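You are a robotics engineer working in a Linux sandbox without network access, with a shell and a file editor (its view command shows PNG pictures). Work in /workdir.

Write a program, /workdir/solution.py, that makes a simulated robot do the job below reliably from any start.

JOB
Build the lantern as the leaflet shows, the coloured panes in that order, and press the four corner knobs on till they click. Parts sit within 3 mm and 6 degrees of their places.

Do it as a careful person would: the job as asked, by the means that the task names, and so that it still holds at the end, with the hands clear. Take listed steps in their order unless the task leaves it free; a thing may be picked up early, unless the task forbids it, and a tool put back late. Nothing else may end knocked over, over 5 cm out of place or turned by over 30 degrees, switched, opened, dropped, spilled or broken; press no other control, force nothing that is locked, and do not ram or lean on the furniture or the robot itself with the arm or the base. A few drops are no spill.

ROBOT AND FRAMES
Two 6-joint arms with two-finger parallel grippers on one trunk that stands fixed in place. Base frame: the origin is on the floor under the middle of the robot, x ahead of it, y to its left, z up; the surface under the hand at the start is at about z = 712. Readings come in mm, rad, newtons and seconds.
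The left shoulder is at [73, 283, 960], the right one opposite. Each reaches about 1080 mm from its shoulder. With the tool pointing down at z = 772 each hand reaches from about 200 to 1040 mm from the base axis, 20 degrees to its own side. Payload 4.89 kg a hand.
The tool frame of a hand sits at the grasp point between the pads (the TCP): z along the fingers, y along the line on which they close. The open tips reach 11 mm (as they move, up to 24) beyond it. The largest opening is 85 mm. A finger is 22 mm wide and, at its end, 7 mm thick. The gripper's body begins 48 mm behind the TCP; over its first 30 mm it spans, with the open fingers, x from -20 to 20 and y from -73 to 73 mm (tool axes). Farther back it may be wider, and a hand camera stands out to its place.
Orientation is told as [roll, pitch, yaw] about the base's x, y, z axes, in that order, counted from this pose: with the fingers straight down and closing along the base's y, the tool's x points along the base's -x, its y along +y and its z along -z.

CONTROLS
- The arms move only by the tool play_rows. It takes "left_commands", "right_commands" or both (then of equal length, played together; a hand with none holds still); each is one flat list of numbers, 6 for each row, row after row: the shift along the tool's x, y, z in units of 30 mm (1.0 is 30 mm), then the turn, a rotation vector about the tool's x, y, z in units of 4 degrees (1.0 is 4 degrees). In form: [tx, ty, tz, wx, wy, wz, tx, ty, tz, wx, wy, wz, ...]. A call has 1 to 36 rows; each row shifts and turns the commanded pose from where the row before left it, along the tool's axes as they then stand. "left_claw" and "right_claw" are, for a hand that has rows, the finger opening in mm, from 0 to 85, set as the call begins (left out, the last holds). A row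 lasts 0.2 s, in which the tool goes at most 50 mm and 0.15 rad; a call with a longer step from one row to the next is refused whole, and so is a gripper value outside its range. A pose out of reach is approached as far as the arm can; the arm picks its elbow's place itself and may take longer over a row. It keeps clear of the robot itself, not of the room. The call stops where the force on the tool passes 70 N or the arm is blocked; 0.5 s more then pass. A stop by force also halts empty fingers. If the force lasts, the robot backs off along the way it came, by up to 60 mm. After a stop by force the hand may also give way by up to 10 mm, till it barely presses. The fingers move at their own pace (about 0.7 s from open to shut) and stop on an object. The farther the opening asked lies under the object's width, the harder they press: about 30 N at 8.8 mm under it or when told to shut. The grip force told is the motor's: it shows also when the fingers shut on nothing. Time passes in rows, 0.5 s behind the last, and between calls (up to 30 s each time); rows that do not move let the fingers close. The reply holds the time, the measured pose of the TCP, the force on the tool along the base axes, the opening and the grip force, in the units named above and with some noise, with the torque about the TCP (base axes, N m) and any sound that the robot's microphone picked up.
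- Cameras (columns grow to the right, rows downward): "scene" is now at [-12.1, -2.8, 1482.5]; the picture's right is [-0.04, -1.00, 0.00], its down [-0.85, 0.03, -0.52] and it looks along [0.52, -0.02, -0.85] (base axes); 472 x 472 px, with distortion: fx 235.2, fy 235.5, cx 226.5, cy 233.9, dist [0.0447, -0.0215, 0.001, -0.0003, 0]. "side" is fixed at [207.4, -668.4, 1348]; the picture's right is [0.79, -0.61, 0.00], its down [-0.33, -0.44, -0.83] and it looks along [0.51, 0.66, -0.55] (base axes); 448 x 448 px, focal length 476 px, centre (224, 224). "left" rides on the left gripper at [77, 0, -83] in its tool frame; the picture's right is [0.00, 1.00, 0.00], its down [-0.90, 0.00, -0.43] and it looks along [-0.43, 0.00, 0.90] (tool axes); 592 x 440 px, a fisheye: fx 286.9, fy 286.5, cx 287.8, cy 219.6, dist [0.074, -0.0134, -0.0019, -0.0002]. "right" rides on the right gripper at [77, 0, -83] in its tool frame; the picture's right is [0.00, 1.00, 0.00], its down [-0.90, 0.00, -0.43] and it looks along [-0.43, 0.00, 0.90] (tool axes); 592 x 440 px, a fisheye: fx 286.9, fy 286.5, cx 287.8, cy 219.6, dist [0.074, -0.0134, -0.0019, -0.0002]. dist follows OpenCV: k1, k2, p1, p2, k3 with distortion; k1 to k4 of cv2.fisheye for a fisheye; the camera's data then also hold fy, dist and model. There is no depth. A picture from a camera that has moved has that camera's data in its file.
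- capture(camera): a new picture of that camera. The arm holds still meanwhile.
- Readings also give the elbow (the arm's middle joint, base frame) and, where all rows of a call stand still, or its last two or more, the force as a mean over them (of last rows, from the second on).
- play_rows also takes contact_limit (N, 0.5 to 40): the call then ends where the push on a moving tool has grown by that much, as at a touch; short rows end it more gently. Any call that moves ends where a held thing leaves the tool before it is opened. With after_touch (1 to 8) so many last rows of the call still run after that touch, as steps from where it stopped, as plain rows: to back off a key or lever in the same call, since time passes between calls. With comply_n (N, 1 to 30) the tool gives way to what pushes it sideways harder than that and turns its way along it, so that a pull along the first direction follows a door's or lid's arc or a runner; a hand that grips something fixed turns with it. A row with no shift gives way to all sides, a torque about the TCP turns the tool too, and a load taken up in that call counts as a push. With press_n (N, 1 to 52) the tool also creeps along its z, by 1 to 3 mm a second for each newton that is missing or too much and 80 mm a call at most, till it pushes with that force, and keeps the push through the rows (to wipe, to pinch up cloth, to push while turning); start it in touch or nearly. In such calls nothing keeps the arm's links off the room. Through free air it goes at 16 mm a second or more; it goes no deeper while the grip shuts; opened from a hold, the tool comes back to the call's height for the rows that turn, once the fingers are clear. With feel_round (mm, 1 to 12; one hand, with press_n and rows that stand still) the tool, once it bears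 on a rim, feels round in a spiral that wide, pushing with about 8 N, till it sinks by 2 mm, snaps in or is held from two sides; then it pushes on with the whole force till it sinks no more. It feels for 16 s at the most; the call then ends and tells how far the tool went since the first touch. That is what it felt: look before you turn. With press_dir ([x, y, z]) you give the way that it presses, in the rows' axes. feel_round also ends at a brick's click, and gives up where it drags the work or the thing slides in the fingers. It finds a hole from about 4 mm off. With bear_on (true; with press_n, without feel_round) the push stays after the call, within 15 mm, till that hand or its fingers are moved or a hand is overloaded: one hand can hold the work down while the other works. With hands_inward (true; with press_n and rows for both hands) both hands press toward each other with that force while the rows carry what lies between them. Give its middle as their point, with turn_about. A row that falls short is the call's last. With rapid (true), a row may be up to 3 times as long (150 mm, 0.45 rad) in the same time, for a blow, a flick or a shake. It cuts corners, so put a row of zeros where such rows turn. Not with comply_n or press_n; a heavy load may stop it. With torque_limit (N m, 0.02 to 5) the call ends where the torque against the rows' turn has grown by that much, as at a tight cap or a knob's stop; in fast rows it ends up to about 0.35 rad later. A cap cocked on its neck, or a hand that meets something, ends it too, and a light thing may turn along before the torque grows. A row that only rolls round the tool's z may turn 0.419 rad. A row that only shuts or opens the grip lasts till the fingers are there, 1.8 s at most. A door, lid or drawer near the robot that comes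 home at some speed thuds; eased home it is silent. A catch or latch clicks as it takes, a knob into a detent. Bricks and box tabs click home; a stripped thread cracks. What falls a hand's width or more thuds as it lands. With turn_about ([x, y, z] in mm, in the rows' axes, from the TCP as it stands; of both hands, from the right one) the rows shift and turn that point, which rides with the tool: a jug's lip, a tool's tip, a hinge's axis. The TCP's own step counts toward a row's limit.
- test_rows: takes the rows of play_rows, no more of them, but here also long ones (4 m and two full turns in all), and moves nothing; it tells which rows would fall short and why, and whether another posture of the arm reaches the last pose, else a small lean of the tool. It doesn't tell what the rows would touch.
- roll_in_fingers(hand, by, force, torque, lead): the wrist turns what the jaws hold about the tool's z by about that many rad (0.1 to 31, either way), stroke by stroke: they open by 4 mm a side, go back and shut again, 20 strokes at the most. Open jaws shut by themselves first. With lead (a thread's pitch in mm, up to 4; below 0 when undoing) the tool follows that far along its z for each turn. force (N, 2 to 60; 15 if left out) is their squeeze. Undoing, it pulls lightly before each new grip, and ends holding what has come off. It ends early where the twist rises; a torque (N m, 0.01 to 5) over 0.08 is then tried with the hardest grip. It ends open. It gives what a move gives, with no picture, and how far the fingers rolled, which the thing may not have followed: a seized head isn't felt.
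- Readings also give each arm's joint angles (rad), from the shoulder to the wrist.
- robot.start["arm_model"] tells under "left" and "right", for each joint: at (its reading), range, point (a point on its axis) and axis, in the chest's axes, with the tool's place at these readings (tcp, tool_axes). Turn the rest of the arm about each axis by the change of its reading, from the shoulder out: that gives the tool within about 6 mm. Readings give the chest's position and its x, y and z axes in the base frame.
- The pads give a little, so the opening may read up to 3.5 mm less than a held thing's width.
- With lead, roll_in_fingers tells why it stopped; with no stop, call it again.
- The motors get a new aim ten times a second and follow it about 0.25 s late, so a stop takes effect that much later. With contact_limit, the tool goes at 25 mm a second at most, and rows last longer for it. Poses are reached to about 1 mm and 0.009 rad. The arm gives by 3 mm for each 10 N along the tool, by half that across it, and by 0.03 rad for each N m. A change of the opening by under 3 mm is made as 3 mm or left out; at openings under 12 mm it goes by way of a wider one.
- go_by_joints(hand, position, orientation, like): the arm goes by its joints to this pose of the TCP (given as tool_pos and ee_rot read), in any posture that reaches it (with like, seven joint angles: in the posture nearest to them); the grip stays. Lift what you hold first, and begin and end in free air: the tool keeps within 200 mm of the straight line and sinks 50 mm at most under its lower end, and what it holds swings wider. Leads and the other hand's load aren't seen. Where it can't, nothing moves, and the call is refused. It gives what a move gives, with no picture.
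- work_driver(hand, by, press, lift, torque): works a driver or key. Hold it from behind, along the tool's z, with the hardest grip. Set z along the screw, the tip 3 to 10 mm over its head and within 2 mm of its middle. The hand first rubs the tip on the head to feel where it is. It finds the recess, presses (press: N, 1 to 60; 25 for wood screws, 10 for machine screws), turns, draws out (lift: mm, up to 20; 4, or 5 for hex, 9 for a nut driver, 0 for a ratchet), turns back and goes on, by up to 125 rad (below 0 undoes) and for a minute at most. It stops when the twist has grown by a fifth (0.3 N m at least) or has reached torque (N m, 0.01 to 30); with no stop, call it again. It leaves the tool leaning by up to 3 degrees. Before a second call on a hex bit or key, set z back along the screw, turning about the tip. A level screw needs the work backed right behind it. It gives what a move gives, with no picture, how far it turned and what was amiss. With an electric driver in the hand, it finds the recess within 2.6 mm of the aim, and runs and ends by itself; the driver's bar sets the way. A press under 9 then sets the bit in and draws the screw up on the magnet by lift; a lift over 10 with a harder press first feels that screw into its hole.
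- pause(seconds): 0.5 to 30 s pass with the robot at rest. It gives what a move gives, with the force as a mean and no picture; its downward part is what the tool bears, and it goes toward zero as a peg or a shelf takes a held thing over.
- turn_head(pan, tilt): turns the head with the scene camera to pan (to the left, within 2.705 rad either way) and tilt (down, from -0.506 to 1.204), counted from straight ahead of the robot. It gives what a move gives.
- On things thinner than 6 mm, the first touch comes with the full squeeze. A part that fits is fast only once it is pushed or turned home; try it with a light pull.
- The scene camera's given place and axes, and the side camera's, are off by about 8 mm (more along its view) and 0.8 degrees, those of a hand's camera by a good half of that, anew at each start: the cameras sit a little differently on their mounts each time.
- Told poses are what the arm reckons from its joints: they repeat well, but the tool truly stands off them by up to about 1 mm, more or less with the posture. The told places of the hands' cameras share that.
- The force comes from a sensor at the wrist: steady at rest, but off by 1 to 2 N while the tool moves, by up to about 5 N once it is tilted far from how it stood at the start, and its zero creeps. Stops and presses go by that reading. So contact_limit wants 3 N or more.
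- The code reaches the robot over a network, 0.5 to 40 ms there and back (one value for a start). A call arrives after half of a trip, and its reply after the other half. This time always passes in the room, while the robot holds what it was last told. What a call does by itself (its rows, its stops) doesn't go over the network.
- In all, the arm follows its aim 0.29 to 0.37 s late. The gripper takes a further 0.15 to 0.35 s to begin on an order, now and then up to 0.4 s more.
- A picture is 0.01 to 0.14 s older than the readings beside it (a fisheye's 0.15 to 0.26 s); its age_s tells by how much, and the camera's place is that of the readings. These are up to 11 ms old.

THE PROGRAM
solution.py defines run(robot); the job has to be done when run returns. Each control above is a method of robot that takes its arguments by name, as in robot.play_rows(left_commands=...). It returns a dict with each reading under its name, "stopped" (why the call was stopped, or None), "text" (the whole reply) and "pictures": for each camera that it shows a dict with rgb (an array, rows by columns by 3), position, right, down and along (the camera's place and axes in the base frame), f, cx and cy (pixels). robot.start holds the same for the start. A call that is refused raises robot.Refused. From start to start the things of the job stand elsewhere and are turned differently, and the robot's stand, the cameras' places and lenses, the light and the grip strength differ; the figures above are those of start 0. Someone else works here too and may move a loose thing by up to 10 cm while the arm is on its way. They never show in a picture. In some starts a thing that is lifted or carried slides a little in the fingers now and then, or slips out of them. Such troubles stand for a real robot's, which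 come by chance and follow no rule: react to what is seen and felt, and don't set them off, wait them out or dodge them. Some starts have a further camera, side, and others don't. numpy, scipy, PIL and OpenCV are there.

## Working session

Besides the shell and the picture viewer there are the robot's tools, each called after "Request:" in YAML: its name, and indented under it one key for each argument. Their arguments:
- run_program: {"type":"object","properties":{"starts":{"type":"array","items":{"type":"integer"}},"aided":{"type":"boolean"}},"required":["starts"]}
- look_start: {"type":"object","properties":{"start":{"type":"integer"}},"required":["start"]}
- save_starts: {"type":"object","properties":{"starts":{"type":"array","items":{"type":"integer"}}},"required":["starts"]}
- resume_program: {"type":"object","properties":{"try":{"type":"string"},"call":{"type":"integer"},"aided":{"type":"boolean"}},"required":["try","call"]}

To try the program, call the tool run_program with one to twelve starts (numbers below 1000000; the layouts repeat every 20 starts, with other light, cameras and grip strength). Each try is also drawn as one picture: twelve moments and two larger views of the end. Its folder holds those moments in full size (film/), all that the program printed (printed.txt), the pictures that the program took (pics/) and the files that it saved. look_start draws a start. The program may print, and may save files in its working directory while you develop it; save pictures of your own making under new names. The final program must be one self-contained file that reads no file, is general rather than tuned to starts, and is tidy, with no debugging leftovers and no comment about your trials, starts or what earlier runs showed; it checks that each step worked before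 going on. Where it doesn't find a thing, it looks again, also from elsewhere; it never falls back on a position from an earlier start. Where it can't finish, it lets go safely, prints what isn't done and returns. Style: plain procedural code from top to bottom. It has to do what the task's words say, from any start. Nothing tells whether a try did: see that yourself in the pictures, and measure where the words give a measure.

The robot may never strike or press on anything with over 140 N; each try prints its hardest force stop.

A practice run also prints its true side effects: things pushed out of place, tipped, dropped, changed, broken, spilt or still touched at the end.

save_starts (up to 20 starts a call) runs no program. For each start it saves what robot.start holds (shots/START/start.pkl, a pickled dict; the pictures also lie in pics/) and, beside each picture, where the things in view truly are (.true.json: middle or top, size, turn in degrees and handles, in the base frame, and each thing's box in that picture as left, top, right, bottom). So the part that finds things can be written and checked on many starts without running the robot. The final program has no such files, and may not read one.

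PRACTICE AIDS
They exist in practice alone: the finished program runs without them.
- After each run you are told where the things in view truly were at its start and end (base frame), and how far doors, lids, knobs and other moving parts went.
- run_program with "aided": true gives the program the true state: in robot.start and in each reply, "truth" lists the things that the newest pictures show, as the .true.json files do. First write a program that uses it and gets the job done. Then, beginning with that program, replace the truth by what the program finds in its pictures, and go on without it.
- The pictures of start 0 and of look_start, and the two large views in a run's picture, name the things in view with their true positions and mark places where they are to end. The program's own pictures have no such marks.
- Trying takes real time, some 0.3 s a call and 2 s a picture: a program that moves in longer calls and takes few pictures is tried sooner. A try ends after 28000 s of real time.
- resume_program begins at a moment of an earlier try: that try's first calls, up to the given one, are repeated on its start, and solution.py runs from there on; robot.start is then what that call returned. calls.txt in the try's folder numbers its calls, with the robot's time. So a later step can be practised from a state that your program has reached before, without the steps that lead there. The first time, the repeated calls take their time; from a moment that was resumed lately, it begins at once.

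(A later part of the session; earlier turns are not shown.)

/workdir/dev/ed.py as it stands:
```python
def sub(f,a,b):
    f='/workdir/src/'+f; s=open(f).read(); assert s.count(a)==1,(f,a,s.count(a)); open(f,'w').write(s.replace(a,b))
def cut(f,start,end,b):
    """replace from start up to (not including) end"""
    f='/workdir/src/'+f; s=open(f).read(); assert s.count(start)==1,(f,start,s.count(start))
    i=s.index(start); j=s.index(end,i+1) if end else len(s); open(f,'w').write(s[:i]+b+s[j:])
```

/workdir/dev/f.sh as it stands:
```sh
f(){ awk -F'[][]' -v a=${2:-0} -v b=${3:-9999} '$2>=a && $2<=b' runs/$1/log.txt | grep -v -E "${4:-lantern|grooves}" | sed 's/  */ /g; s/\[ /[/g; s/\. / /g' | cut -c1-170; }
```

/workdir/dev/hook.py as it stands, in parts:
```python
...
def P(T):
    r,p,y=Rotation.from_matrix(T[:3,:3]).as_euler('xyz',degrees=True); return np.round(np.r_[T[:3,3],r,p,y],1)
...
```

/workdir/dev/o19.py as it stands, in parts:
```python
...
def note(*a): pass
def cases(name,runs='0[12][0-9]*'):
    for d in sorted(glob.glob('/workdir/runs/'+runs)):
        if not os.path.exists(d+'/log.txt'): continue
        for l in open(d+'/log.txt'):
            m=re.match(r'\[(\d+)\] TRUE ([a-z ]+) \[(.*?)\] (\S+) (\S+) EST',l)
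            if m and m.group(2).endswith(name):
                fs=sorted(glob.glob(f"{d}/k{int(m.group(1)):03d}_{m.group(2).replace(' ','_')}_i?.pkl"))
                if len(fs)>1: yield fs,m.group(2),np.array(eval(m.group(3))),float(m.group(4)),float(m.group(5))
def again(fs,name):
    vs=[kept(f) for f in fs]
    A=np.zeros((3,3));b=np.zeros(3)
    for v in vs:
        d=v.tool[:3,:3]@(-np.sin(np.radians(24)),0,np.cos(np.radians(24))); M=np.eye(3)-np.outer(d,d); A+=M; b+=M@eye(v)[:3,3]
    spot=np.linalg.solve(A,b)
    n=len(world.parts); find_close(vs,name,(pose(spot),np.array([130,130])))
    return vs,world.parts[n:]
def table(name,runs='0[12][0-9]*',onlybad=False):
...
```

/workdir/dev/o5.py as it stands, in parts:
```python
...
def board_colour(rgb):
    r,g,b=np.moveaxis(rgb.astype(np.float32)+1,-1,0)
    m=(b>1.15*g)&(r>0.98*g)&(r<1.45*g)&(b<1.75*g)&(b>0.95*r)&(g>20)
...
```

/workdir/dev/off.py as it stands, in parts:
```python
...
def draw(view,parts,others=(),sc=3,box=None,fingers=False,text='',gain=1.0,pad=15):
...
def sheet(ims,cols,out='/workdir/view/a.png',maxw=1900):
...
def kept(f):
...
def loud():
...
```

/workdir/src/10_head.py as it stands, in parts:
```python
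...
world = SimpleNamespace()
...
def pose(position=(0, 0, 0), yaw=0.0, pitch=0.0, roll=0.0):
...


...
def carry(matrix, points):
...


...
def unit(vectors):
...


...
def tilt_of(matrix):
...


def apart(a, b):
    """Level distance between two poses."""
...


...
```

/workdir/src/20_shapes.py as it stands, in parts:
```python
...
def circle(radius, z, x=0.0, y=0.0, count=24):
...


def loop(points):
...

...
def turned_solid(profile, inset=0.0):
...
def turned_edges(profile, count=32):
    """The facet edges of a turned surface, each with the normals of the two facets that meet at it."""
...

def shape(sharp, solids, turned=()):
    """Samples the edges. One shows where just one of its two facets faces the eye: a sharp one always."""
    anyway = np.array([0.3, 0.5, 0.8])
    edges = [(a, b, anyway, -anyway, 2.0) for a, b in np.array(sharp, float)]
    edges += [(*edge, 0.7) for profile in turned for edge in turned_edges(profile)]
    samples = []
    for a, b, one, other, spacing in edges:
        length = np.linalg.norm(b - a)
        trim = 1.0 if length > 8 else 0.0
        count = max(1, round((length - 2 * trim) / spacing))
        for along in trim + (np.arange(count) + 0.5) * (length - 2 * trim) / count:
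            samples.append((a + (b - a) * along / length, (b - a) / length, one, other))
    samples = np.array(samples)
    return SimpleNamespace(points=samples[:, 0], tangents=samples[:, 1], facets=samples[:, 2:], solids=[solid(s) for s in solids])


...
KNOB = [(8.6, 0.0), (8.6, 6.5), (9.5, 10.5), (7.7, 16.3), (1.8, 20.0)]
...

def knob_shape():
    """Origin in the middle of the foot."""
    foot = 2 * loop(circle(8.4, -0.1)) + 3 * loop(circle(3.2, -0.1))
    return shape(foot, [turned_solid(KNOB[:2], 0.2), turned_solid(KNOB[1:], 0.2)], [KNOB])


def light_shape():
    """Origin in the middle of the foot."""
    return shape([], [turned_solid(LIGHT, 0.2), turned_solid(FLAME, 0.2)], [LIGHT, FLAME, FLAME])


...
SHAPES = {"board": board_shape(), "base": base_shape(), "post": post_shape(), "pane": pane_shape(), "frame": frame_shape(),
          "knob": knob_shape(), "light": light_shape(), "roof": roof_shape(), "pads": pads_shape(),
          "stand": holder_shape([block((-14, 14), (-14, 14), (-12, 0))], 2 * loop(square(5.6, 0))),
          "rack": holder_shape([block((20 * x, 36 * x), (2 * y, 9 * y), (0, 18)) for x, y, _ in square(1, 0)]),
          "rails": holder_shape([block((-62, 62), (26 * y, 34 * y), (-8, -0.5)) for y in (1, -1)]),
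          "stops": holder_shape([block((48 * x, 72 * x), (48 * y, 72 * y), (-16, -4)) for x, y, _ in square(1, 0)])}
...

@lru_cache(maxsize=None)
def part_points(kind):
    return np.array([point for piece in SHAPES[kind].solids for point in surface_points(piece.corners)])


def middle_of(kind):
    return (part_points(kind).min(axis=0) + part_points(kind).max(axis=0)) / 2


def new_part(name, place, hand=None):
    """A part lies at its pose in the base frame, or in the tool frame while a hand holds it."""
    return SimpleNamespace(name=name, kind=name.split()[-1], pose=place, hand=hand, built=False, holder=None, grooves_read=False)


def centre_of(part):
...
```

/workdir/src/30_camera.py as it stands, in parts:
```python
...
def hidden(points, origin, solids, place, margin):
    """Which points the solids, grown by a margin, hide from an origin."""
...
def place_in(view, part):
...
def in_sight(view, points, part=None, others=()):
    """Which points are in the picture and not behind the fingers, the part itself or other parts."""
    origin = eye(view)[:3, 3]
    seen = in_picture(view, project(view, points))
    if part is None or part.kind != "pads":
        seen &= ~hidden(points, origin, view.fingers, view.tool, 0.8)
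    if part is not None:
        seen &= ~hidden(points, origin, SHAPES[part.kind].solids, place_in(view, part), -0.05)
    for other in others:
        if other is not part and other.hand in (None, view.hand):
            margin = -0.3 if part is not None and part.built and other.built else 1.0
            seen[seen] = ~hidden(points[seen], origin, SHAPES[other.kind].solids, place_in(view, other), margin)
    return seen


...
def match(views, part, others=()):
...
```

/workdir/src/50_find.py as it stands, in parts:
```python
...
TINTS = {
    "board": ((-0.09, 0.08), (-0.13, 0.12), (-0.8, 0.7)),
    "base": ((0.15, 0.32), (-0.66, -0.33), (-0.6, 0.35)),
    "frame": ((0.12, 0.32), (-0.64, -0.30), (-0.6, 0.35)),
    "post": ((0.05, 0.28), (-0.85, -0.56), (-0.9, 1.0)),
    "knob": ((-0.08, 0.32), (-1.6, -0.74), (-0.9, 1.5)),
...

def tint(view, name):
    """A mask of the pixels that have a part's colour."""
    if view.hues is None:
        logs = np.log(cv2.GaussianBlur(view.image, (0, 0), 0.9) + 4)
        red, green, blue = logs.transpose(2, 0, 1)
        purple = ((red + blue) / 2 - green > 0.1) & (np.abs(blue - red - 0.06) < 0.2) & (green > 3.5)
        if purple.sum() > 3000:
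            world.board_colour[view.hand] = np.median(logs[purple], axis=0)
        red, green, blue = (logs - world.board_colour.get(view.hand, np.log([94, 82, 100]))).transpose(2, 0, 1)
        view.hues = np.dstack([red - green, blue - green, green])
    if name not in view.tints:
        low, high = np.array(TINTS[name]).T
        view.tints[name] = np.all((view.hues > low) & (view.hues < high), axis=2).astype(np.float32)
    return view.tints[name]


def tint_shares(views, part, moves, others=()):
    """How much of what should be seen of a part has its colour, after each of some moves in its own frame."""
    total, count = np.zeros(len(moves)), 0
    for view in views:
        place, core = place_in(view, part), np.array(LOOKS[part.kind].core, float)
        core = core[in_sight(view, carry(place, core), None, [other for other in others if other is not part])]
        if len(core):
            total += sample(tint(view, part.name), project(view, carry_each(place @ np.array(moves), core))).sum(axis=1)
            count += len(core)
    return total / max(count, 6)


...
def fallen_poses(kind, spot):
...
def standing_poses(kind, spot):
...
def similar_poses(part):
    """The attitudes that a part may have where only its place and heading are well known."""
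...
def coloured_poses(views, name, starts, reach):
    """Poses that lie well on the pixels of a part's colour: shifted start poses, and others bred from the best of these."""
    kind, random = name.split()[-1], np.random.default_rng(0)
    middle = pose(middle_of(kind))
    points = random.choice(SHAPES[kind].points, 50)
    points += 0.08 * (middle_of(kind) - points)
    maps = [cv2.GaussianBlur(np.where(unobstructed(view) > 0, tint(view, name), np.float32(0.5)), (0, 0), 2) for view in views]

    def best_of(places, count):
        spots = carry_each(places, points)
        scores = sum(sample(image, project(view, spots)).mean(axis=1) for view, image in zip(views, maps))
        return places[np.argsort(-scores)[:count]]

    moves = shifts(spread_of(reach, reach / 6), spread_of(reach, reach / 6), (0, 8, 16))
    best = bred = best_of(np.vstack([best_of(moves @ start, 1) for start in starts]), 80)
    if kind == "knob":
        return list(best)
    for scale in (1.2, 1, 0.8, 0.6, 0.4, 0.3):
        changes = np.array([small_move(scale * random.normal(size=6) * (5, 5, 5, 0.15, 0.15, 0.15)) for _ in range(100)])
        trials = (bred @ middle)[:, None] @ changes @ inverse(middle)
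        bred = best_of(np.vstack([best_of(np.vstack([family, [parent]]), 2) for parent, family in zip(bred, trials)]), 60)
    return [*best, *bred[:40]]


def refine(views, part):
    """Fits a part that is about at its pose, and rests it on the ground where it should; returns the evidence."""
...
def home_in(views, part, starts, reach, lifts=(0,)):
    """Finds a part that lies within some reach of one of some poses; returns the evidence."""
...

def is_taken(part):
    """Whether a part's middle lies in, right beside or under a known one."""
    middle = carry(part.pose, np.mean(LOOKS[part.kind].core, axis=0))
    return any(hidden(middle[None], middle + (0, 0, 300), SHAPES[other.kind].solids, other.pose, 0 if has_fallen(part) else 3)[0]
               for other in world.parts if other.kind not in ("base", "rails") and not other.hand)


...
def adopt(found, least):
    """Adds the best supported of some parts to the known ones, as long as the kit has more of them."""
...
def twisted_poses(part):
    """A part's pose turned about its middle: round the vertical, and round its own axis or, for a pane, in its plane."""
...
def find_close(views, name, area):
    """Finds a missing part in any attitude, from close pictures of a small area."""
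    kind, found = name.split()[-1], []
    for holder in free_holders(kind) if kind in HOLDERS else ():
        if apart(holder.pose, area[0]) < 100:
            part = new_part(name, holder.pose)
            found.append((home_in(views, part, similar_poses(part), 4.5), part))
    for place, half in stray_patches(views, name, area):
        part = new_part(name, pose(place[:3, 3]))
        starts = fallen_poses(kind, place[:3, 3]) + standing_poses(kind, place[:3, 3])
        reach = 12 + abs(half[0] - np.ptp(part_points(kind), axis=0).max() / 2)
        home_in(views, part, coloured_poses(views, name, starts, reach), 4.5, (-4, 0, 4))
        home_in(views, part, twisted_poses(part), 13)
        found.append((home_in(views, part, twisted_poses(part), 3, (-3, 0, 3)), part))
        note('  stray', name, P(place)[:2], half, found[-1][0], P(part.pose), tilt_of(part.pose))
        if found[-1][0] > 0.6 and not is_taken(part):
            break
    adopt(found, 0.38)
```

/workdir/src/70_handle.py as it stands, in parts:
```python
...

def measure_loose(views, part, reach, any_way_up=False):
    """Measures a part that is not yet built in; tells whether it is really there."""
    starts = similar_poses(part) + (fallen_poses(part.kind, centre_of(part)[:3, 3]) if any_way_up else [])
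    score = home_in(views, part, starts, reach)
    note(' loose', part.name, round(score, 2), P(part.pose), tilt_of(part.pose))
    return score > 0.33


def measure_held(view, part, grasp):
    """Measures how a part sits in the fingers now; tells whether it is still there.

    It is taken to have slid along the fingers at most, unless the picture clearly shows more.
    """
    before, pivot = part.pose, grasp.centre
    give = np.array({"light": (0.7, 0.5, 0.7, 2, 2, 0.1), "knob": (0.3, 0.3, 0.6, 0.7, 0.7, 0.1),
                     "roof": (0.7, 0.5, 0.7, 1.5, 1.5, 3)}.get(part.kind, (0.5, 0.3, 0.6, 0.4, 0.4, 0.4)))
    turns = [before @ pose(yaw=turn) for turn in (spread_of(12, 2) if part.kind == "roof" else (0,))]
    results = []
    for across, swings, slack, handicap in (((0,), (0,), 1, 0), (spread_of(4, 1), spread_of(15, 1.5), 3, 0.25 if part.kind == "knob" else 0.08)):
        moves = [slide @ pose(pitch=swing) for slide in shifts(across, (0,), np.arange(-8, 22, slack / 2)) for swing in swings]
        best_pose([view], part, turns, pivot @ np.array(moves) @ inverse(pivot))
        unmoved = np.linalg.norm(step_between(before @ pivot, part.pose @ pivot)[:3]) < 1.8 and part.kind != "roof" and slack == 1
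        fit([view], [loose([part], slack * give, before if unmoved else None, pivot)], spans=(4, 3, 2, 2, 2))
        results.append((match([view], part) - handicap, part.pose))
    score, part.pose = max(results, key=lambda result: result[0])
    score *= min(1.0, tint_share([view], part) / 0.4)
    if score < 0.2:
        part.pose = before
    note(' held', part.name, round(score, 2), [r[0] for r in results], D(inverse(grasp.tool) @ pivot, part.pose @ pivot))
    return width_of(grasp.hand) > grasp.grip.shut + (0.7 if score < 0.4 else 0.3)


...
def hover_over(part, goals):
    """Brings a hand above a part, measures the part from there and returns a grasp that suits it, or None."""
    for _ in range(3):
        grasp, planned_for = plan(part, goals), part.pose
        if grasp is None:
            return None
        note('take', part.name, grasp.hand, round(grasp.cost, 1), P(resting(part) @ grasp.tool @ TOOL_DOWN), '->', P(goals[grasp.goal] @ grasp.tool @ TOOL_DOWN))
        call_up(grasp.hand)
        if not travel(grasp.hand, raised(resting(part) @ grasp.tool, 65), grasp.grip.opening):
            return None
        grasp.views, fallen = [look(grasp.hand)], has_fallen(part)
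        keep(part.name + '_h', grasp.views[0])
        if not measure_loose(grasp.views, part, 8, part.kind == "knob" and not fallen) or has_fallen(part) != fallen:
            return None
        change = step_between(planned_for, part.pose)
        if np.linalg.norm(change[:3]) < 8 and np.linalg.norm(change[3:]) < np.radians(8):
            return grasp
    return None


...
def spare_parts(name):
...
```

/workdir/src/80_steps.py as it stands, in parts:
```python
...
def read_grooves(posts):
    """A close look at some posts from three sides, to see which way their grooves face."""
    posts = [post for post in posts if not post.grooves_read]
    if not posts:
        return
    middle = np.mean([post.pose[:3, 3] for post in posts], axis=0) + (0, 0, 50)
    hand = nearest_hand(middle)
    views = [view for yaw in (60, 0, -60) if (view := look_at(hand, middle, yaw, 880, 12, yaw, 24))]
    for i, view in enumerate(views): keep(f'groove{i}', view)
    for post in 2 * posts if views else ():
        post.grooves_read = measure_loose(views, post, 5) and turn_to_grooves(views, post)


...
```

```bash
cd /workdir; python3 - <<'E'
exec(open('/workdir/dev/ed.py').read())
sub('20_shapes.py','''    foot = 2 * loop(circle(8.4, -0.1)) + 3 * loop(circle(3.2, -0.1))
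    return shape(foot, [''','''    return shape([], [''')
sub('20_shapes.py','built=False, holder=None, grooves_read=False)','built=False, holder=None, studied=False)')
sub('50_find.py','''    if kind == "knob":
        return list(best)
''','')
sub('50_find.py','''def is_taken(part):''','''def home_in_on_knob(views, knob, reach):
    """Finds which way up a knob lies. Its shine misleads, so each picture counts once more with only its hues."""
    spot = centre_of(knob)[:3, 3]
    hues = [SimpleNamespace(**{**vars(view), "image": 80 * hues_of(view)[..., [1, 1, 1]], "flow": None}) for view in views]
    return home_in(views + hues, knob, fallen_poses("knob", spot) + standing_poses("knob", spot), reach)


def is_taken(part):''')
cut('50_find.py','def tint(view, name):','def tint_shares','''def hues_of(view):
    """The picture's colours, measured as in TINTS."""
    if view.hues is None:
        logs = np.log(cv2.GaussianBlur(view.image, (0, 0), 0.9) + 4)
        red, green, blue = logs.transpose(2, 0, 1)
        purple = ((red + blue) / 2 - green > 0.1) & (np.abs(blue - red - 0.06) < 0.2) & (green > 3.5)
        if purple.sum() > 3000:
            world.board_colour[view.hand] = np.median(logs[purple], axis=0)
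        red, green, blue = (logs - world.board_colour.get(view.hand, np.log([94, 82, 100]))).transpose(2, 0, 1)
        view.hues = np.dstack([red - green, blue - green, green]).astype(np.float32)
    return view.hues


def tint(view, name):
    """A mask of the pixels that have a part's colour."""
    if name not in view.tints:
        low, high = np.array(TINTS[name]).T
        view.tints[name] = np.all((hues_of(view) > low) & (hues_of(view) < high), axis=2).astype(np.float32)
    return view.tints[name]


''')
cut('50_find.py','''        starts = fallen_poses(kind, place[:3, 3]) + standing''','''        note('  stray\'''','''        reach = 12 + abs(half[0] - np.ptp(part_points(kind), axis=0).max() / 2)
        if kind == "knob":
            home_in_on_knob(views, part, reach)
            found.append((home_in_on_knob(views, part, 3), part))
        else:
            starts = fallen_poses(kind, place[:3, 3]) + standing_poses(kind, place[:3, 3])
            home_in(views, part, coloured_poses(views, name, starts, reach), 4.5, (-4, 0, 4))
            home_in(views, part, twisted_poses(part), 13)
            found.append((home_in(views, part, twisted_poses(part), 3, (-3, 0, 3)), part))
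''')
E
sed -i 's/grooves_read/studied/g' src/80_steps.py
cat > /tmp/g11.py <<'E'
exec(open('/workdir/dev/o19.py').read())
table('knob',onlybad=True)
out=[]
for f in sorted(glob.glob('/workdir/runs/0[12][0-9]*/k*_knob_h.pkl')):
    v=kept(f); ks=[k for k in spare_parts('knob')]
    k=min(ks,key=lambda k:apart(centre_of(k),v.tool)); t0=tilt_of(k.pose); p0=k.pose
    e=home_in_on_knob([v],k,8)
    out.append(f"{f[14:-11]}:{t0:.0f}>{tilt_of(k.pose):.0f}/{e:.2f}"+(' TURN' if k.pose[:3,2]@p0[:3,2]<.9 else ''))
print(*out,sep='  ')
E
timeout 550 python3 -u /tmp/g11.py
```

```text
knob bad 0 of 27 16.4 s eachTraceback (most recent call last):
  File "/tmp/g11.py", line 7, in <module>
    e=home_in_on_knob([v],k,8)
  File "/workdir/src/50_find.py", line 269, in home_in_on_knob
    return home_in(views + hues, knob, fallen_poses("knob", spot) + standing_poses("knob", spot), reach)
                                       ~~~~~~~~~~~~^^^^^^^^^^^^^^
  File "/workdir/src/50_find.py", line 191, in fallen_poses
    return [laid(kind, spot, heading, angle, sideways) for sideways in {False, kind == "pane"}
            ~~~~^^^^^^^^^^^^^^^^^^^^^^^^^^^^^^^^^^^^^^
  File "/workdir/src/50_find.py", line 186, in laid
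    return rested(kind, spot, pose(yaw=heading, pitch=tipped) @ pose(yaw=90 if kind == "pane" else 0) @ pose(pitch=90 * sideways))
  File "/workdir/src/50_find.py", line 181, in rested
    return shifted(place, z=-gap_under(kind, place))
                             ~~~~~~~~~^^^^^^^^^^^^^
  File "/workdir/src/50_find.py", line 175, in gap_under
    return float(np.min(points[:, 2] - ground_at(points)))
                                       ~~~~~~~~~^^^^^^^^
  File "/workdir/src/50_find.py", line 160, in ground_at
    return np.where(inside_board(points) > 0, BOARD_Z, TABLE_Z) + BASE_HEIGHT * on_base
                    ~~~~~~~~~~~~^^^^^^^^
  File "/workdir/src/50_find.py", line 154, in inside_board
    return np.min(BOARD - np.abs(carry(inverse(world.board), points)[..., :2]), axis=-1)
                                       ~~~~~~~^^^^^^^^^^^^^
  File "/workdir/src/10_head.py", line 59, in inverse
    return np.linalg.inv(matrix)
           ~~~~~~~~~~~~~^^^^^^^^
    a, wrap = _makearray(a)
              ~~~~~~~~~~^^^
    new = asarray(a)
ValueError: setting an array element with a sequence. The requested array has an inhomogeneous shape after 1 dimensions. The detected shape was (2,) + inhomogeneous part.
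```

```bash
cd /workdir; sed -i "s/^table.*//; s#0\[12\]\[0-9\]\*/k\*_knob_h#02*/k*_knob_h#" /tmp/g11.py; time timeout 550 python3 -u /tmp/g11.py
```

```text
020_start12/k109:0>0/0.84  020_start13/k283:0>0/0.84  020_start16/k131:0>0/0.83  020_start2/k086:0>0/0.82  020_start2/k108:149>151/0.80  020_start2/k112:124>151/0.78 TURN  020_start2/k135:107>107/0.83  020_start2/k140:97>175/0.75 TURN  020_start2/k152:105>107/0.80  020_start2/k157:95>107/0.75  020_start2/k161:84>151/0.76 TURN  020_start2/k173:103>107/0.82  020_start2/k177:93>107/0.82  020_start5/k186:0>151/0.84 TURN  020_start5/k209:106>151/0.80 TURN  020_start5/k213:87>107/0.84  020_start5/k217:78>107/0.82 TURN  020_start5/k240:85>86/0.84  020_start5/k250:84>86/0.85  020_start5/k276:86>86/0.84  020_start7/k085:0>0/0.80  021_start24/k489:0>0/0.58  021_start24/k499:0>0/0.63  021_start24/k509:0>0/0.62  021_start24/k519:0>0/0.63  021_start24/k529:0>0/0.62  021_start24/k539:0>0/0.63  021_start24/k549:0>0/0.62  021_start24/k581:0>151/0.77 TURN  021_start24/k612:0>0/0.84  021_start24/k724:0>0/0.79  021_start24/k747:86>151/0.80 TURN  021_start24/k768:86>86/0.83  021_start24/k799:86>86/0.84 TURN  021_start24/k821:175>175/0.89  021_start24/k850:86>86/0.79 TURN  021_start24/k869:86>86/0.80 TURN  021_start24/k895:151>151/0.84 TURN  021_start24/k921:86>86/0.80 TURN  021_start24/k946:151>151/0.85 TURN  021_start24/k972:107>175/0.78 TURN  021_start29/k950:0>0/0.65  021_start29/k960:0>0/0.67  021_start29/k991:0>0/0.79  021_start37/k1008:175>175/0.91  021_start37/k1033:86>86/0.80 TURN  021_start37/k1059:176>0/0.89 TURN  021_start37/k1085:107>107/0.79  021_start37/k1111:0>175/0.81 TURN  021_start37/k1140:0>0/0.76  021_start37/k776:0>0/0.79  021_start37/k810:0>151/0.82 TURN  021_start37/k900:0>0/0.82  021_start37/k930:151>151/0.93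  021_start37/k956:151>175/0.86 TURN  021_start37/k982:86>86/0.80 TURN
real	2m22.930s
user	2m21.757s
sys	0m0.366s
```

```bash
cd /workdir; . dev/f.sh; f 021_start35 100 220 "lantern|grooves|stray|probe|seated|tilt" | head -50;  f 021_start37 205 275 "lantern|grooves|stray|probe|seated|tilt" | head -50
```

```text
[103] held post 0.87 [0.87, 0.8] [-0.55 -0 -1.85 0.08 0.63 -0.18]
[105] down [0.26 -0.09 -5.67] [0.9 0 0.5] 90.02
[107] AGAIN post
[114] found post 0.82 [549 51.2 726.5 -97.3 88.8 -6.9]
[114] TRUE post [549.0, 100.0, 727.0] 139.0 90 EST [548.71 99.66 726.36]
[114] take post left 12.6 [548.1 137.6 745.2 1.7 -45 -90.8] -> [565.3 89.3 822.4 -0 45.2 -31.2]
[117] loose post 0.86 [549.3 51.2 726.8 -83.7 88.9 6.6] 89.88
[123] gripped 0.0 26.1 [0.24 -1.82 0.53] 0.65 0.0
[125] AGAIN post
[132] found post 0.79 [603.4 52.8 726.5 -85.8 89.4 -3.6]
[138] found post 0.82 [603.2 52.7 727.1 -84.7 88.6 -2.5]
[138] TRUE post [611.0, 101.0, 727.0] 149.0 90 EST [609.79 100.79 727.2 ]
[138] take post left 12.3 [612.1 121.1 744.6 1.9 -45 -99.1] -> [563.9 90.1 804.9 0 44.9 -31.4]
[141] loose post 0.18 [603.2 52.4 726.9 22.7 90 104.7] 89.97
[141] AGAIN post
[148] found post 0.81 [603.5 52.9 726.6 -99 88.6 -16.9]
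[148] TRUE post [611.0, 101.0, 727.0] 149.0 90 EST [610.15 100.96 726.43]
[148] take post left 13.8 [612.7 122.7 745.3 1.9 -45 -99.2] -> [565.3 89.3 806.3 -0 45.2 -31.4]
[151] loose post 0.28 [603.1 52.5 727.1 -145 89.9 -63.1] 90.12
[151] AGAIN post
[158] found post 0.81 [603.3 52.8 726.5 -98.8 88.7 -16.7]
[158] TRUE post [611.0, 101.0, 727.0] 149.0 90 EST [609.95 100.84 726.37]
[158] take post left 13.8 [612.5 122.6 745.2 1.8 -45 -99.2] -> [565.3 89.3 806.3 0 45.2 -31.3]
[161] loose post 0.23 [603.4 52.8 726.8 -65.9 90 16.1] 89.98
[161] AGAIN post
[168] found post 0.82 [603.4 52.6 726.3 -86.2 88.8 -4 ]
[168] TRUE post [611.0, 101.0, 727.0] 149.0 90 EST [610 100.68 726.34]
[168] take post left 13.8 [612.6 122.4 745.2 1.8 -45 -99.1] -> [565.2 89.4 806.4 0 44.9 -31.2]
[171] loose post 0.27 [603.5 52.7 726.9 -103.6 89.9 -21.6] 90.03
[171] AGAIN post
[178] found post 0.82 [603.3 52.8 726.9 -90 88.7 -7.8]
[178] TRUE post [611.0, 101.0, 727.0] 149.0 90 EST [609.88 100.87 726.87]
[178] take post left 12.3 [612.3 121.1 744.3 1.8 -45 -99.1] -> [564 90.1 804.9 -0 45 -31.3]
[181] loose post 0.27 [603.3 52.6 727 -103.1 89.7 -21.1] 90.07
[181] AGAIN post
[188] found post 0.82 [603.5 52.7 726.1 -82 88.6 0.2]
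[188] TRUE post [611.0, 101.0, 727.0] 149.0 90 EST [610.05 100.79 726.25]
[188] take post left 13.8 [612.6 122.6 745.2 2 -45 -99.2] -> [565.2 89.3 806.5 0 44.8 -31.4]
[191] loose post 0.23 [603.5 52.7 726.8 -85.3 89.5 -3.2] 89.96
[191] AGAIN post
[198] found post 0.8 [603.1 52.8 726.9 -99 89.1 -17 ]
[198] TRUE post [611.0, 101.0, 727.0] 149.0 90 EST [609.85 100.87 726.77]
[198] take post left 12.2 [612.4 121.1 744.1 1.2 -45 -98.8] -> [564 90.2 804.9 -0 45.1 -30.9]
[201] loose post 0.29 [603.2 52.8 726.9 -97.1 89.8 -15.2] 90.03
[201] AGAIN post
[208] found post 0.82 [603.7 52.5 725.8 -80.3 88.6 1.9]
[208] TRUE post [611.0, 101.0, 727.0] 149.0 90 EST [610.31 100.54 726.04]
[208] take post left 13.8 [612.8 122.3 745 2 -45 -99.2] -> [565.2 89.3 806.5 0 44.8 -31.4]
[211] loose post 0.3 [603.4 52.3 727.1 174.3 89.9 -103.8] 90.12
[211] AGAIN post
[207] loose light 0.89 [587.3 92.5 717.7 0.4 0 -3.3] 0.41
[211] gripped 37.5 3.2 [-0.48 -0.58 0.72] -0.35 0.56
[216] held light 0.8 [0.8, 0.72] [-0.83 0.03 1.02 0.22 0.3 0 ]
[218] held light 0.78 [0.8, 0.72] [-0.96 0.02 1.14 -0.14 0.65 0 ]
[226] check light 0.87 [-0.53 -1.02 -0.71 -0.33 0.28 -0.25]
[226] MARK light t 453.6 cpu 251
[226] take blue pane right 1.3 [660.5 -355.9 796.8 0 0 90.2] -> [655.5 -2.7 812.4 -0 0.1 0.1]
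[229] loose blue pane 0.71 [654.4 -346.6 718 1.9 -0.3 90 ] 1.97
[229] take blue pane right 1.2 [654.4 -346.6 797 0 0 90 ] -> [655.5 -2.7 812.4 -0 0.1 0.1]
[231] loose blue pane 0.71 [659.6 -355 718 -1.4 -0.1 90.4] 1.4
[231] take blue pane right 1.3 [659.6 -355 797 0 0 90.4] -> [655.5 -2.7 812.4 -0 0.1 0.1]
[233] loose blue pane 0.72 [655.2 -345.7 718.1 1.5 -1.1 90.1] 1.91
[233] AGAIN blue pane
[239] found blue pane 0.75 [660.4 -354.7 717.7 -1.8 -0.6 90 ]
[239] TRUE blue pane [659.0, -355.0, 763.0] -90.0 2 EST [658.97 -355.22 762.65]
[239] take blue pane right 1.3 [660.4 -354.7 796.6 0 0 90 ] -> [655.5 -2.7 812.4 -0 0.1 0.1]
[241] loose blue pane 0.72 [654.7 -345.9 718.1 1.8 -1.4 89.9] 2.29
[241] take blue pane right 1.2 [654.7 -345.9 797 0 0 89.9] -> [655.5 -2.7 812.4 -0 0.1 0.1]
[243] loose blue pane 0.71 [660.2 -354.9 718 -1.7 -0.1 90.2] 1.75
[243] take blue pane right 1.3 [660.2 -354.9 797 0 0 90.2] -> [655.5 -2.7 812.4 -0 0.1 0.1]
[245] loose blue pane 0.74 [655.1 -347 718 1.4 0 89.9] 1.36
[245] AGAIN blue pane
[251] found blue pane 0.73 [660.5 -354.9 717.4 -1.8 -0.2 90 ]
[251] TRUE blue pane [659.0, -355.0, 763.0] -90.0 2 EST [659.07 -355.11 762.42]
[251] take blue pane right 1.3 [660.5 -354.9 796.4 0 0 89.9] -> [655.5 -2.7 812.4 -0 0.1 0.1]
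[253] loose blue pane 0.71 [654.4 -346.7 718 1.8 -0.4 89.9] 1.86
[253] take blue pane right 1.2 [654.4 -346.7 797 0 0 89.9] -> [655.5 -2.7 812.4 -0 0.1 0.1]
[255] loose blue pane 0.82 [659.9 -354.8 718 -1.6 -0.2 90.5] 1.62
[255] take blue pane right 1.3 [659.9 -354.8 797 0 0 90.5] -> [655.5 -2.7 812.4 -0 0.1 0.1]
[257] loose blue pane 0.75 [654.7 -345 718.1 1.7 -1.9 90 ] 2.53
[257] AGAIN blue pane
[263] found blue pane 0.75 [660.5 -355.4 717.4 -1.8 -0.1 90 ]
[263] TRUE blue pane [659.0, -355.0, 763.0] -90.0 2 EST [659.12 -355.52 762.4 ]
[263] take blue pane right 1.3 [660.5 -355.4 796.4 0 0 90 ] -> [655.5 -2.7 812.4 -0 0.1 0.1]
[265] loose blue pane 0.71 [655.2 -345.9 718.1 1.4 -1.7 90 ] 2.16
[265] take blue pane right 1.2 [655.2 -345.9 797 0 0 90 ] -> [655.5 -2.7 812.4 -0 0.1 0.1]
[267] loose blue pane 0.67 [657.8 -343.3 718.1 -0.2 -0.7 89.9] 0.73
[270] loose blue pane 0.61 [656 -344.1 718 0.9 0.3 90.1] 0.93
[274] gripped 2.8 29.7 [3.66 -0.34 0.35] -0.38 0.45
```

```bash
cd /workdir; cat > /tmp/g6.py <<'E'
exec(open('/workdir/dev/off.py').read())
ims=[]
for n,name in (('021_start35/k141','post'),('021_start35/k117','post'),('021_start35/k148_post_i1','post'),('021_start37/k229','blue pane'),('021_start37/k231','blue pane'),('021_start37/k270','blue pane')):
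    v=kept(n); p=min(spare_parts(name),key=lambda p:apart(centre_of(p),v.tool))
    ims.append(draw(v,[p],world.parts,box=[150,60,450,360],sc=2,text=n,gain=1.2))
sheet(ims,3)
E
timeout 100 python3 /tmp/g6.py
```

```text
(no output)
```

View /workdir/view/a.png

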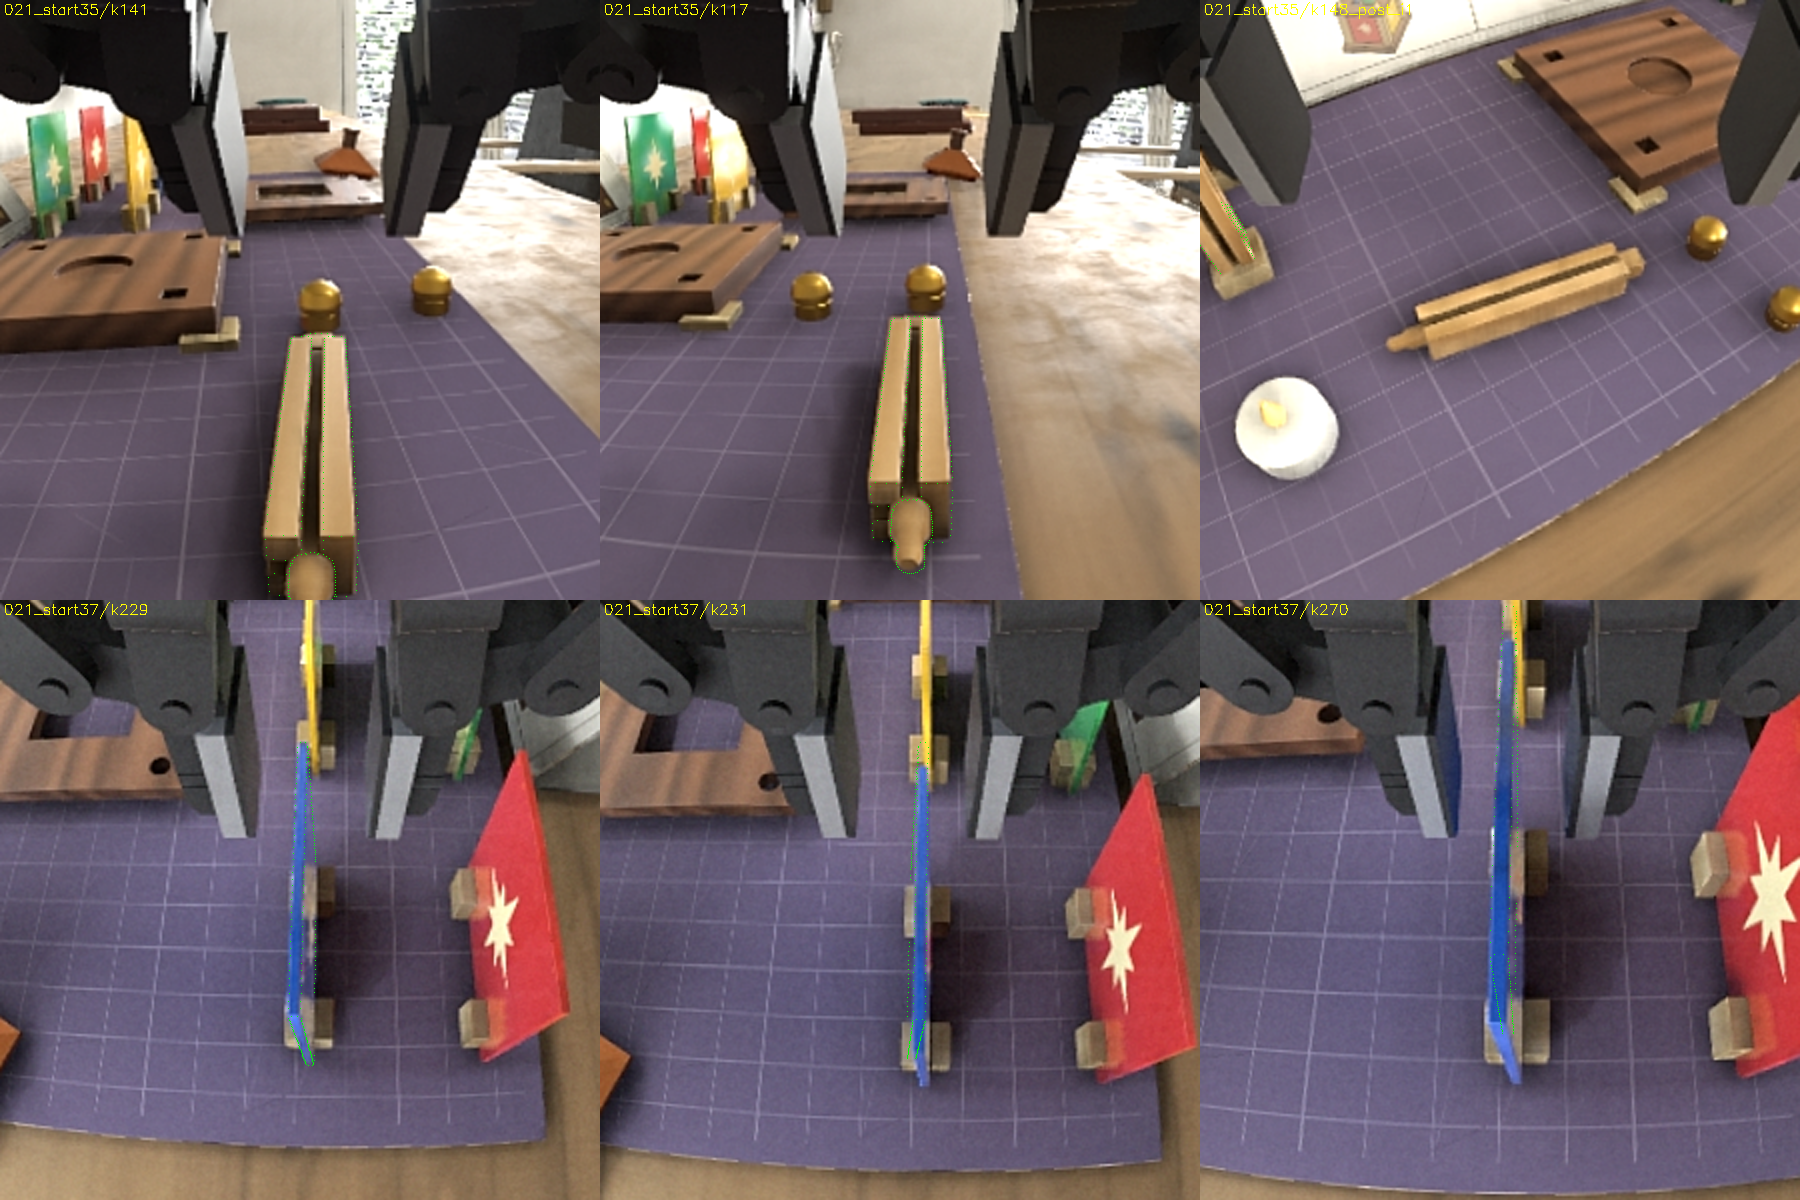

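```bash
cd /workdir; python3 - <<'E'
exec(open('/workdir/dev/ed.py').read())
sub('20_shapes.py','''def shape(sharp, solids, turned=()):''','''def shape(sharp, solids, turned=(), faceted=()):''')
sub('20_shapes.py','''    edges += [(*edge, 0.7) for profile in turned for edge in turned_edges(profile)]
''','''    edges += [(*edge, 0.7) for profile in turned for edge in turned_edges(profile)] + list(faceted)
''')
cut('20_shapes.py','def knob_shape','def light_shape','''def knob_shape():
    """Origin in the middle of the foot. The bore counts only where it is seen from well below."""
    bore = [(a, b, (a + b) * (1, 1, 0) + (0, 0, -6), (a + b) * (1, 1, 0) + (0, 0, 6), 0.3) for a, b in np.array(loop(circle(3.2, -0.1)))]
    return shape([], [turned_solid(KNOB[:2], 0.2), turned_solid(KNOB[1:], 0.2)], [KNOB], bore)


''')
cut('70_handle.py','def measure_loose','def measure_held','''def measure_loose(views, part, reach, any_way_up=False):
    """Measures a part that is not yet built in; tells whether it is really there.

    It is taken to have stayed about where it was, unless the pictures clearly show otherwise.
    """
    starts = similar_poses(part) + (fallen_poses(part.kind, centre_of(part)[:3, 3]) if any_way_up else [])
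    stayed = refine(views, part) + 0.08, part.pose
    moved = home_in(views, part, starts, reach), part.pose
    score, part.pose = max(stayed, moved, key=lambda result: result[0])
    note(' loose', part.name, [stayed[0], moved[0]], P(part.pose), tilt_of(part.pose))
    return score > 0.38 or match(views, part, world.parts) > 0.6


''')
sub('70_handle.py','part.kind == "knob" and not fallen)','part.kind == "knob" and not part.studied)')
sub('50_find.py','''    adopt(found, 0.38)''','''    for _, part in found:
        part.studied = kind == "knob"
    adopt(found, 0.38)''')
E
cat > /tmp/g11.py <<'E'
exec(open('/workdir/dev/o19.py').read())
table('knob',onlybad=True)
out=[]
def note(*a):
    if a[0]==' loose': S[:]=a[2]
S=[]
for f in sorted(glob.glob('/workdir/runs/02*/k*_knob_h.pkl')):
    v=kept(f); ks=[k for k in spare_parts('knob')]
    k=min(ks,key=lambda k:apart(centre_of(k),v.tool)); t0=tilt_of(k.pose); p0=k.pose
    k.pose=standing_poses('knob',centre_of(k)[:3,3])[0]
    measure_loose([v],k,8,True)
    out.append(f"{f[15:-11].replace('start','')}:{t0:.0f}>{tilt_of(k.pose):.0f}/{S[1]-S[0]:.2f}")
print(*out,sep='  ')
E
timeout 570 python3 -u /tmp/g11.py
```

```text
021_start24/k866 true 81.0 est 86 err 2.8 ev 0.58 BAD
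knob bad 1 of 27 17.0 s each
20_12/k109:0>0/-0.08  20_13/k283:0>0/-0.08  20_16/k131:0>0/-0.08  20_2/k086:0>0/-0.08  20_2/k108:149>151/0.28  20_2/k112:124>151/0.27  20_2/k135:107>107/0.31  20_2/k140:97>0/-0.06  20_2/k152:105>107/0.36  20_2/k157:95>86/0.07  20_2/k161:84>0/-0.07  20_2/k173:103>107/0.36  20_2/k177:93>107/0.36  20_5/k186:0>0/-0.08  20_5/k209:106>107/0.08  20_5/k213:87>107/0.16  20_5/k217:78>107/0.20  20_5/k240:85>86/0.03  20_5/k250:84>0/-0.08  20_5/k276:86>86/0.11  20_7/k085:0>0/-0.08  21_24/k489:0>0/-0.06  21_24/k499:0>0/-0.08  21_24/k509:0>0/-0.08  21_24/k519:0>0/-0.08  21_24/k529:0>0/-0.08  21_24/k539:0>0/-0.08  21_24/k549:0>0/-0.08  21_24/k581:0>0/-0.08  21_24/k612:0>0/-0.08  21_24/k724:0>0/-0.08  21_24/k747:86>86/0.40  21_24/k768:86>86/0.51  21_24/k799:86>86/0.16  21_24/k821:175>0/-0.03  21_24/k850:86>86/0.15  21_24/k869:86>86/0.10  21_24/k895:151>151/0.08  21_24/k921:86>86/0.17  21_24/k946:151>151/0.14  21_24/k972:107>0/-0.08  21_29/k950:0>0/0.44  21_29/k960:0>0/-0.08  21_29/k991:0>0/0.22  21_37/k1008:175>175/0.01  21_37/k1033:86>86/0.12  21_37/k1059:176>0/-0.08  21_37/k1085:107>0/-0.07  21_37/k1111:0>0/-0.08  21_37/k1140:0>0/-0.08  21_37/k776:0>0/-0.08  21_37/k810:0>0/-0.08  21_37/k900:0>0/-0.08  21_37/k930:151>151/0.16  21_37/k956:151>151/0.10  21_37/k982:86>86/0.14
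```

```bash
cd /workdir; python3 - <<'E'
exec(open('/workdir/dev/ed.py').read())
sub('20_shapes.py','''(a + b) * (1, 1, 0) + (0, 0, -6), (a + b) * (1, 1, 0) + (0, 0, 6), 0.3)''','''(a + b) * (1, 1, 0) + (0, 0, -4), (a + b) * (1, 1, 0) + (0, 0, 4), 0.4)''')
E
cat > /tmp/p.py <<'E'
exec(open('/workdir/dev/o19.py').read()); loud()
import cProfile,pstats
c=[x for x in cases('knob') if 'k866' in x[0][0]][0]
pr=cProfile.Profile(); pr.enable(); again(c[0],c[1]); pr.disable()
pstats.Stats(pr).sort_stats('cumtime').print_stats(22)
E
timeout 100 python3 /tmp/p.py | cut -c1-150 | grep -v '^$'
```

```text
  stray knob [446.09  98.32] [10.41  8.26] 0.71 [436.76  99.1  726.3    0.    86.03 -10.84] 86.03
found knob 0.71 [436.76  99.1  726.3    0.    86.03 -10.84]
         6455121 function calls (6455097 primitive calls) in 14.275 seconds
   Ordered by: cumulative time
   List reduced from 354 to 22 due to restriction <22>
   ncalls  tottime  percall  cumtime  percall filename:lineno(function)
        1    0.000    0.000   14.275   14.275 <string>:13(again)
        1    0.001    0.001   14.271   14.271 /workdir/src/50_find.py:342(find_close)
        2    0.005    0.003   14.201    7.101 /workdir/src/50_find.py:265(home_in_on_knob)
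        2    0.004    0.002   14.158    7.079 /workdir/src/50_find.py:252(home_in)
     3876    0.412    0.000    9.902    0.003 /workdir/src/30_camera.py:67(in_sight)
      242    0.003    0.000    9.259    0.038 /workdir/src/30_camera.py:216(best_pose)
   103138    4.755    0.000    9.204    0.000 /workdir/src/30_camera.py:46(hidden)
     2316    0.117    0.000    7.665    0.003 /workdir/src/30_camera.py:84(outline)
      260    0.065    0.000    6.823    0.026 /workdir/src/30_camera.py:188(edge_scores)
       18    0.001    0.000    4.893    0.272 /workdir/src/50_find.py:229(refine)
       36    0.019    0.001    4.289    0.119 /workdir/src/30_camera.py:153(fit)
      756    0.036    0.000    4.141    0.005 /workdir/src/30_camera.py:120(edge_equations)
      260    0.022    0.000    3.021    0.012 /workdir/src/50_find.py:76(tint_shares)
   561862    2.789    0.000    2.789    0.000 {method 'reduce' of 'numpy.ufunc' objects}
    14850    1.062    0.000    1.774    0.000 /workdir/src/30_camera.py:26(project)
   269086    0.098    0.000    1.419    0.000 {method 'max' of 'numpy.ndarray' objects}
   268564    0.092    0.000    1.410    0.000 {method 'min' of 'numpy.ndarray' objects}
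      756    0.094    0.000    1.207    0.002 /workdir/src/30_camera.py:96(nearest_edges)
     5394    0.006    0.000    1.200    0.000 /workdir/src/30_camera.py:41(sample)
     5394    1.179    0.000    1.179    0.000 {remap}
```

```bash
cd /workdir; python3 - <<'E'
exec(open('/workdir/dev/ed.py').read())
sub('30_camera.py','''    for other in others:
        if other is not part and other.hand in (None, view.hand):
            margin = -0.3 if part is not None and part.built and other.built else 1.0
            seen[seen] = ~hidden(points[seen], origin, SHAPES[other.kind].solids, place_in(view, other), margin)
    return seen
''','''    rays = unit(points - origin)
    for other in others:
        if other is not part and other.hand in (None, view.hand):
            place, (middle, radius) = place_in(view, other), ball_round(other.kind)
            towards = carry(place, middle) - origin
            if np.any(towards @ towards - (rays @ towards) ** 2 < (radius + 2) ** 2):
                margin = -0.3 if part is not None and part.built and other.built else 1.0
                seen[seen] = ~hidden(points[seen], origin, SHAPES[other.kind].solids, place, margin)
    return seen
''')
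sub('20_shapes.py','''def middle_of(kind):
    return (part_points(kind).min(axis=0) + part_points(kind).max(axis=0)) / 2
''','''@lru_cache(maxsize=None)
def middle_of(kind):
    return (part_points(kind).min(axis=0) + part_points(kind).max(axis=0)) / 2


@lru_cache(maxsize=None)
def radius_of(kind):
    return np.linalg.norm(part_points(kind) - middle_of(kind), axis=1).max()
''')
sub('30_camera.py','''            place, (middle, radius) = place_in(view, other), ball_round(other.kind)
            towards = carry(place, middle) - origin
            if np.any(towards @ towards - (rays @ towards) ** 2 < (radius + 2) ** 2):''','''            place = place_in(view, other)
            towards = carry(place, middle_of(other.kind)) - origin
            if np.any(towards @ towards - (rays @ towards) ** 2 < (radius_of(other.kind) + 2) ** 2):''')
E
cat > /tmp/g7.py <<'E'
exec(open('/workdir/dev/o19.py').read())
for n in sys.argv[1:]: table(n,onlybad=True)
E
timeout 550 python3 -u /tmp/g7.py knob & timeout 550 python3 -u /tmp/g7.py post pane light roof frame; wait
```

```text
021_start29/k246 true 90.0 est 90 err 5.1 ev 0.47 BAD
021_start29/k258 true 90.0 est 90 err 4.6 ev 0.49 BAD
knob bad 0 of 27 6.6 s each
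post bad 2 of 23 9.7 s each
```

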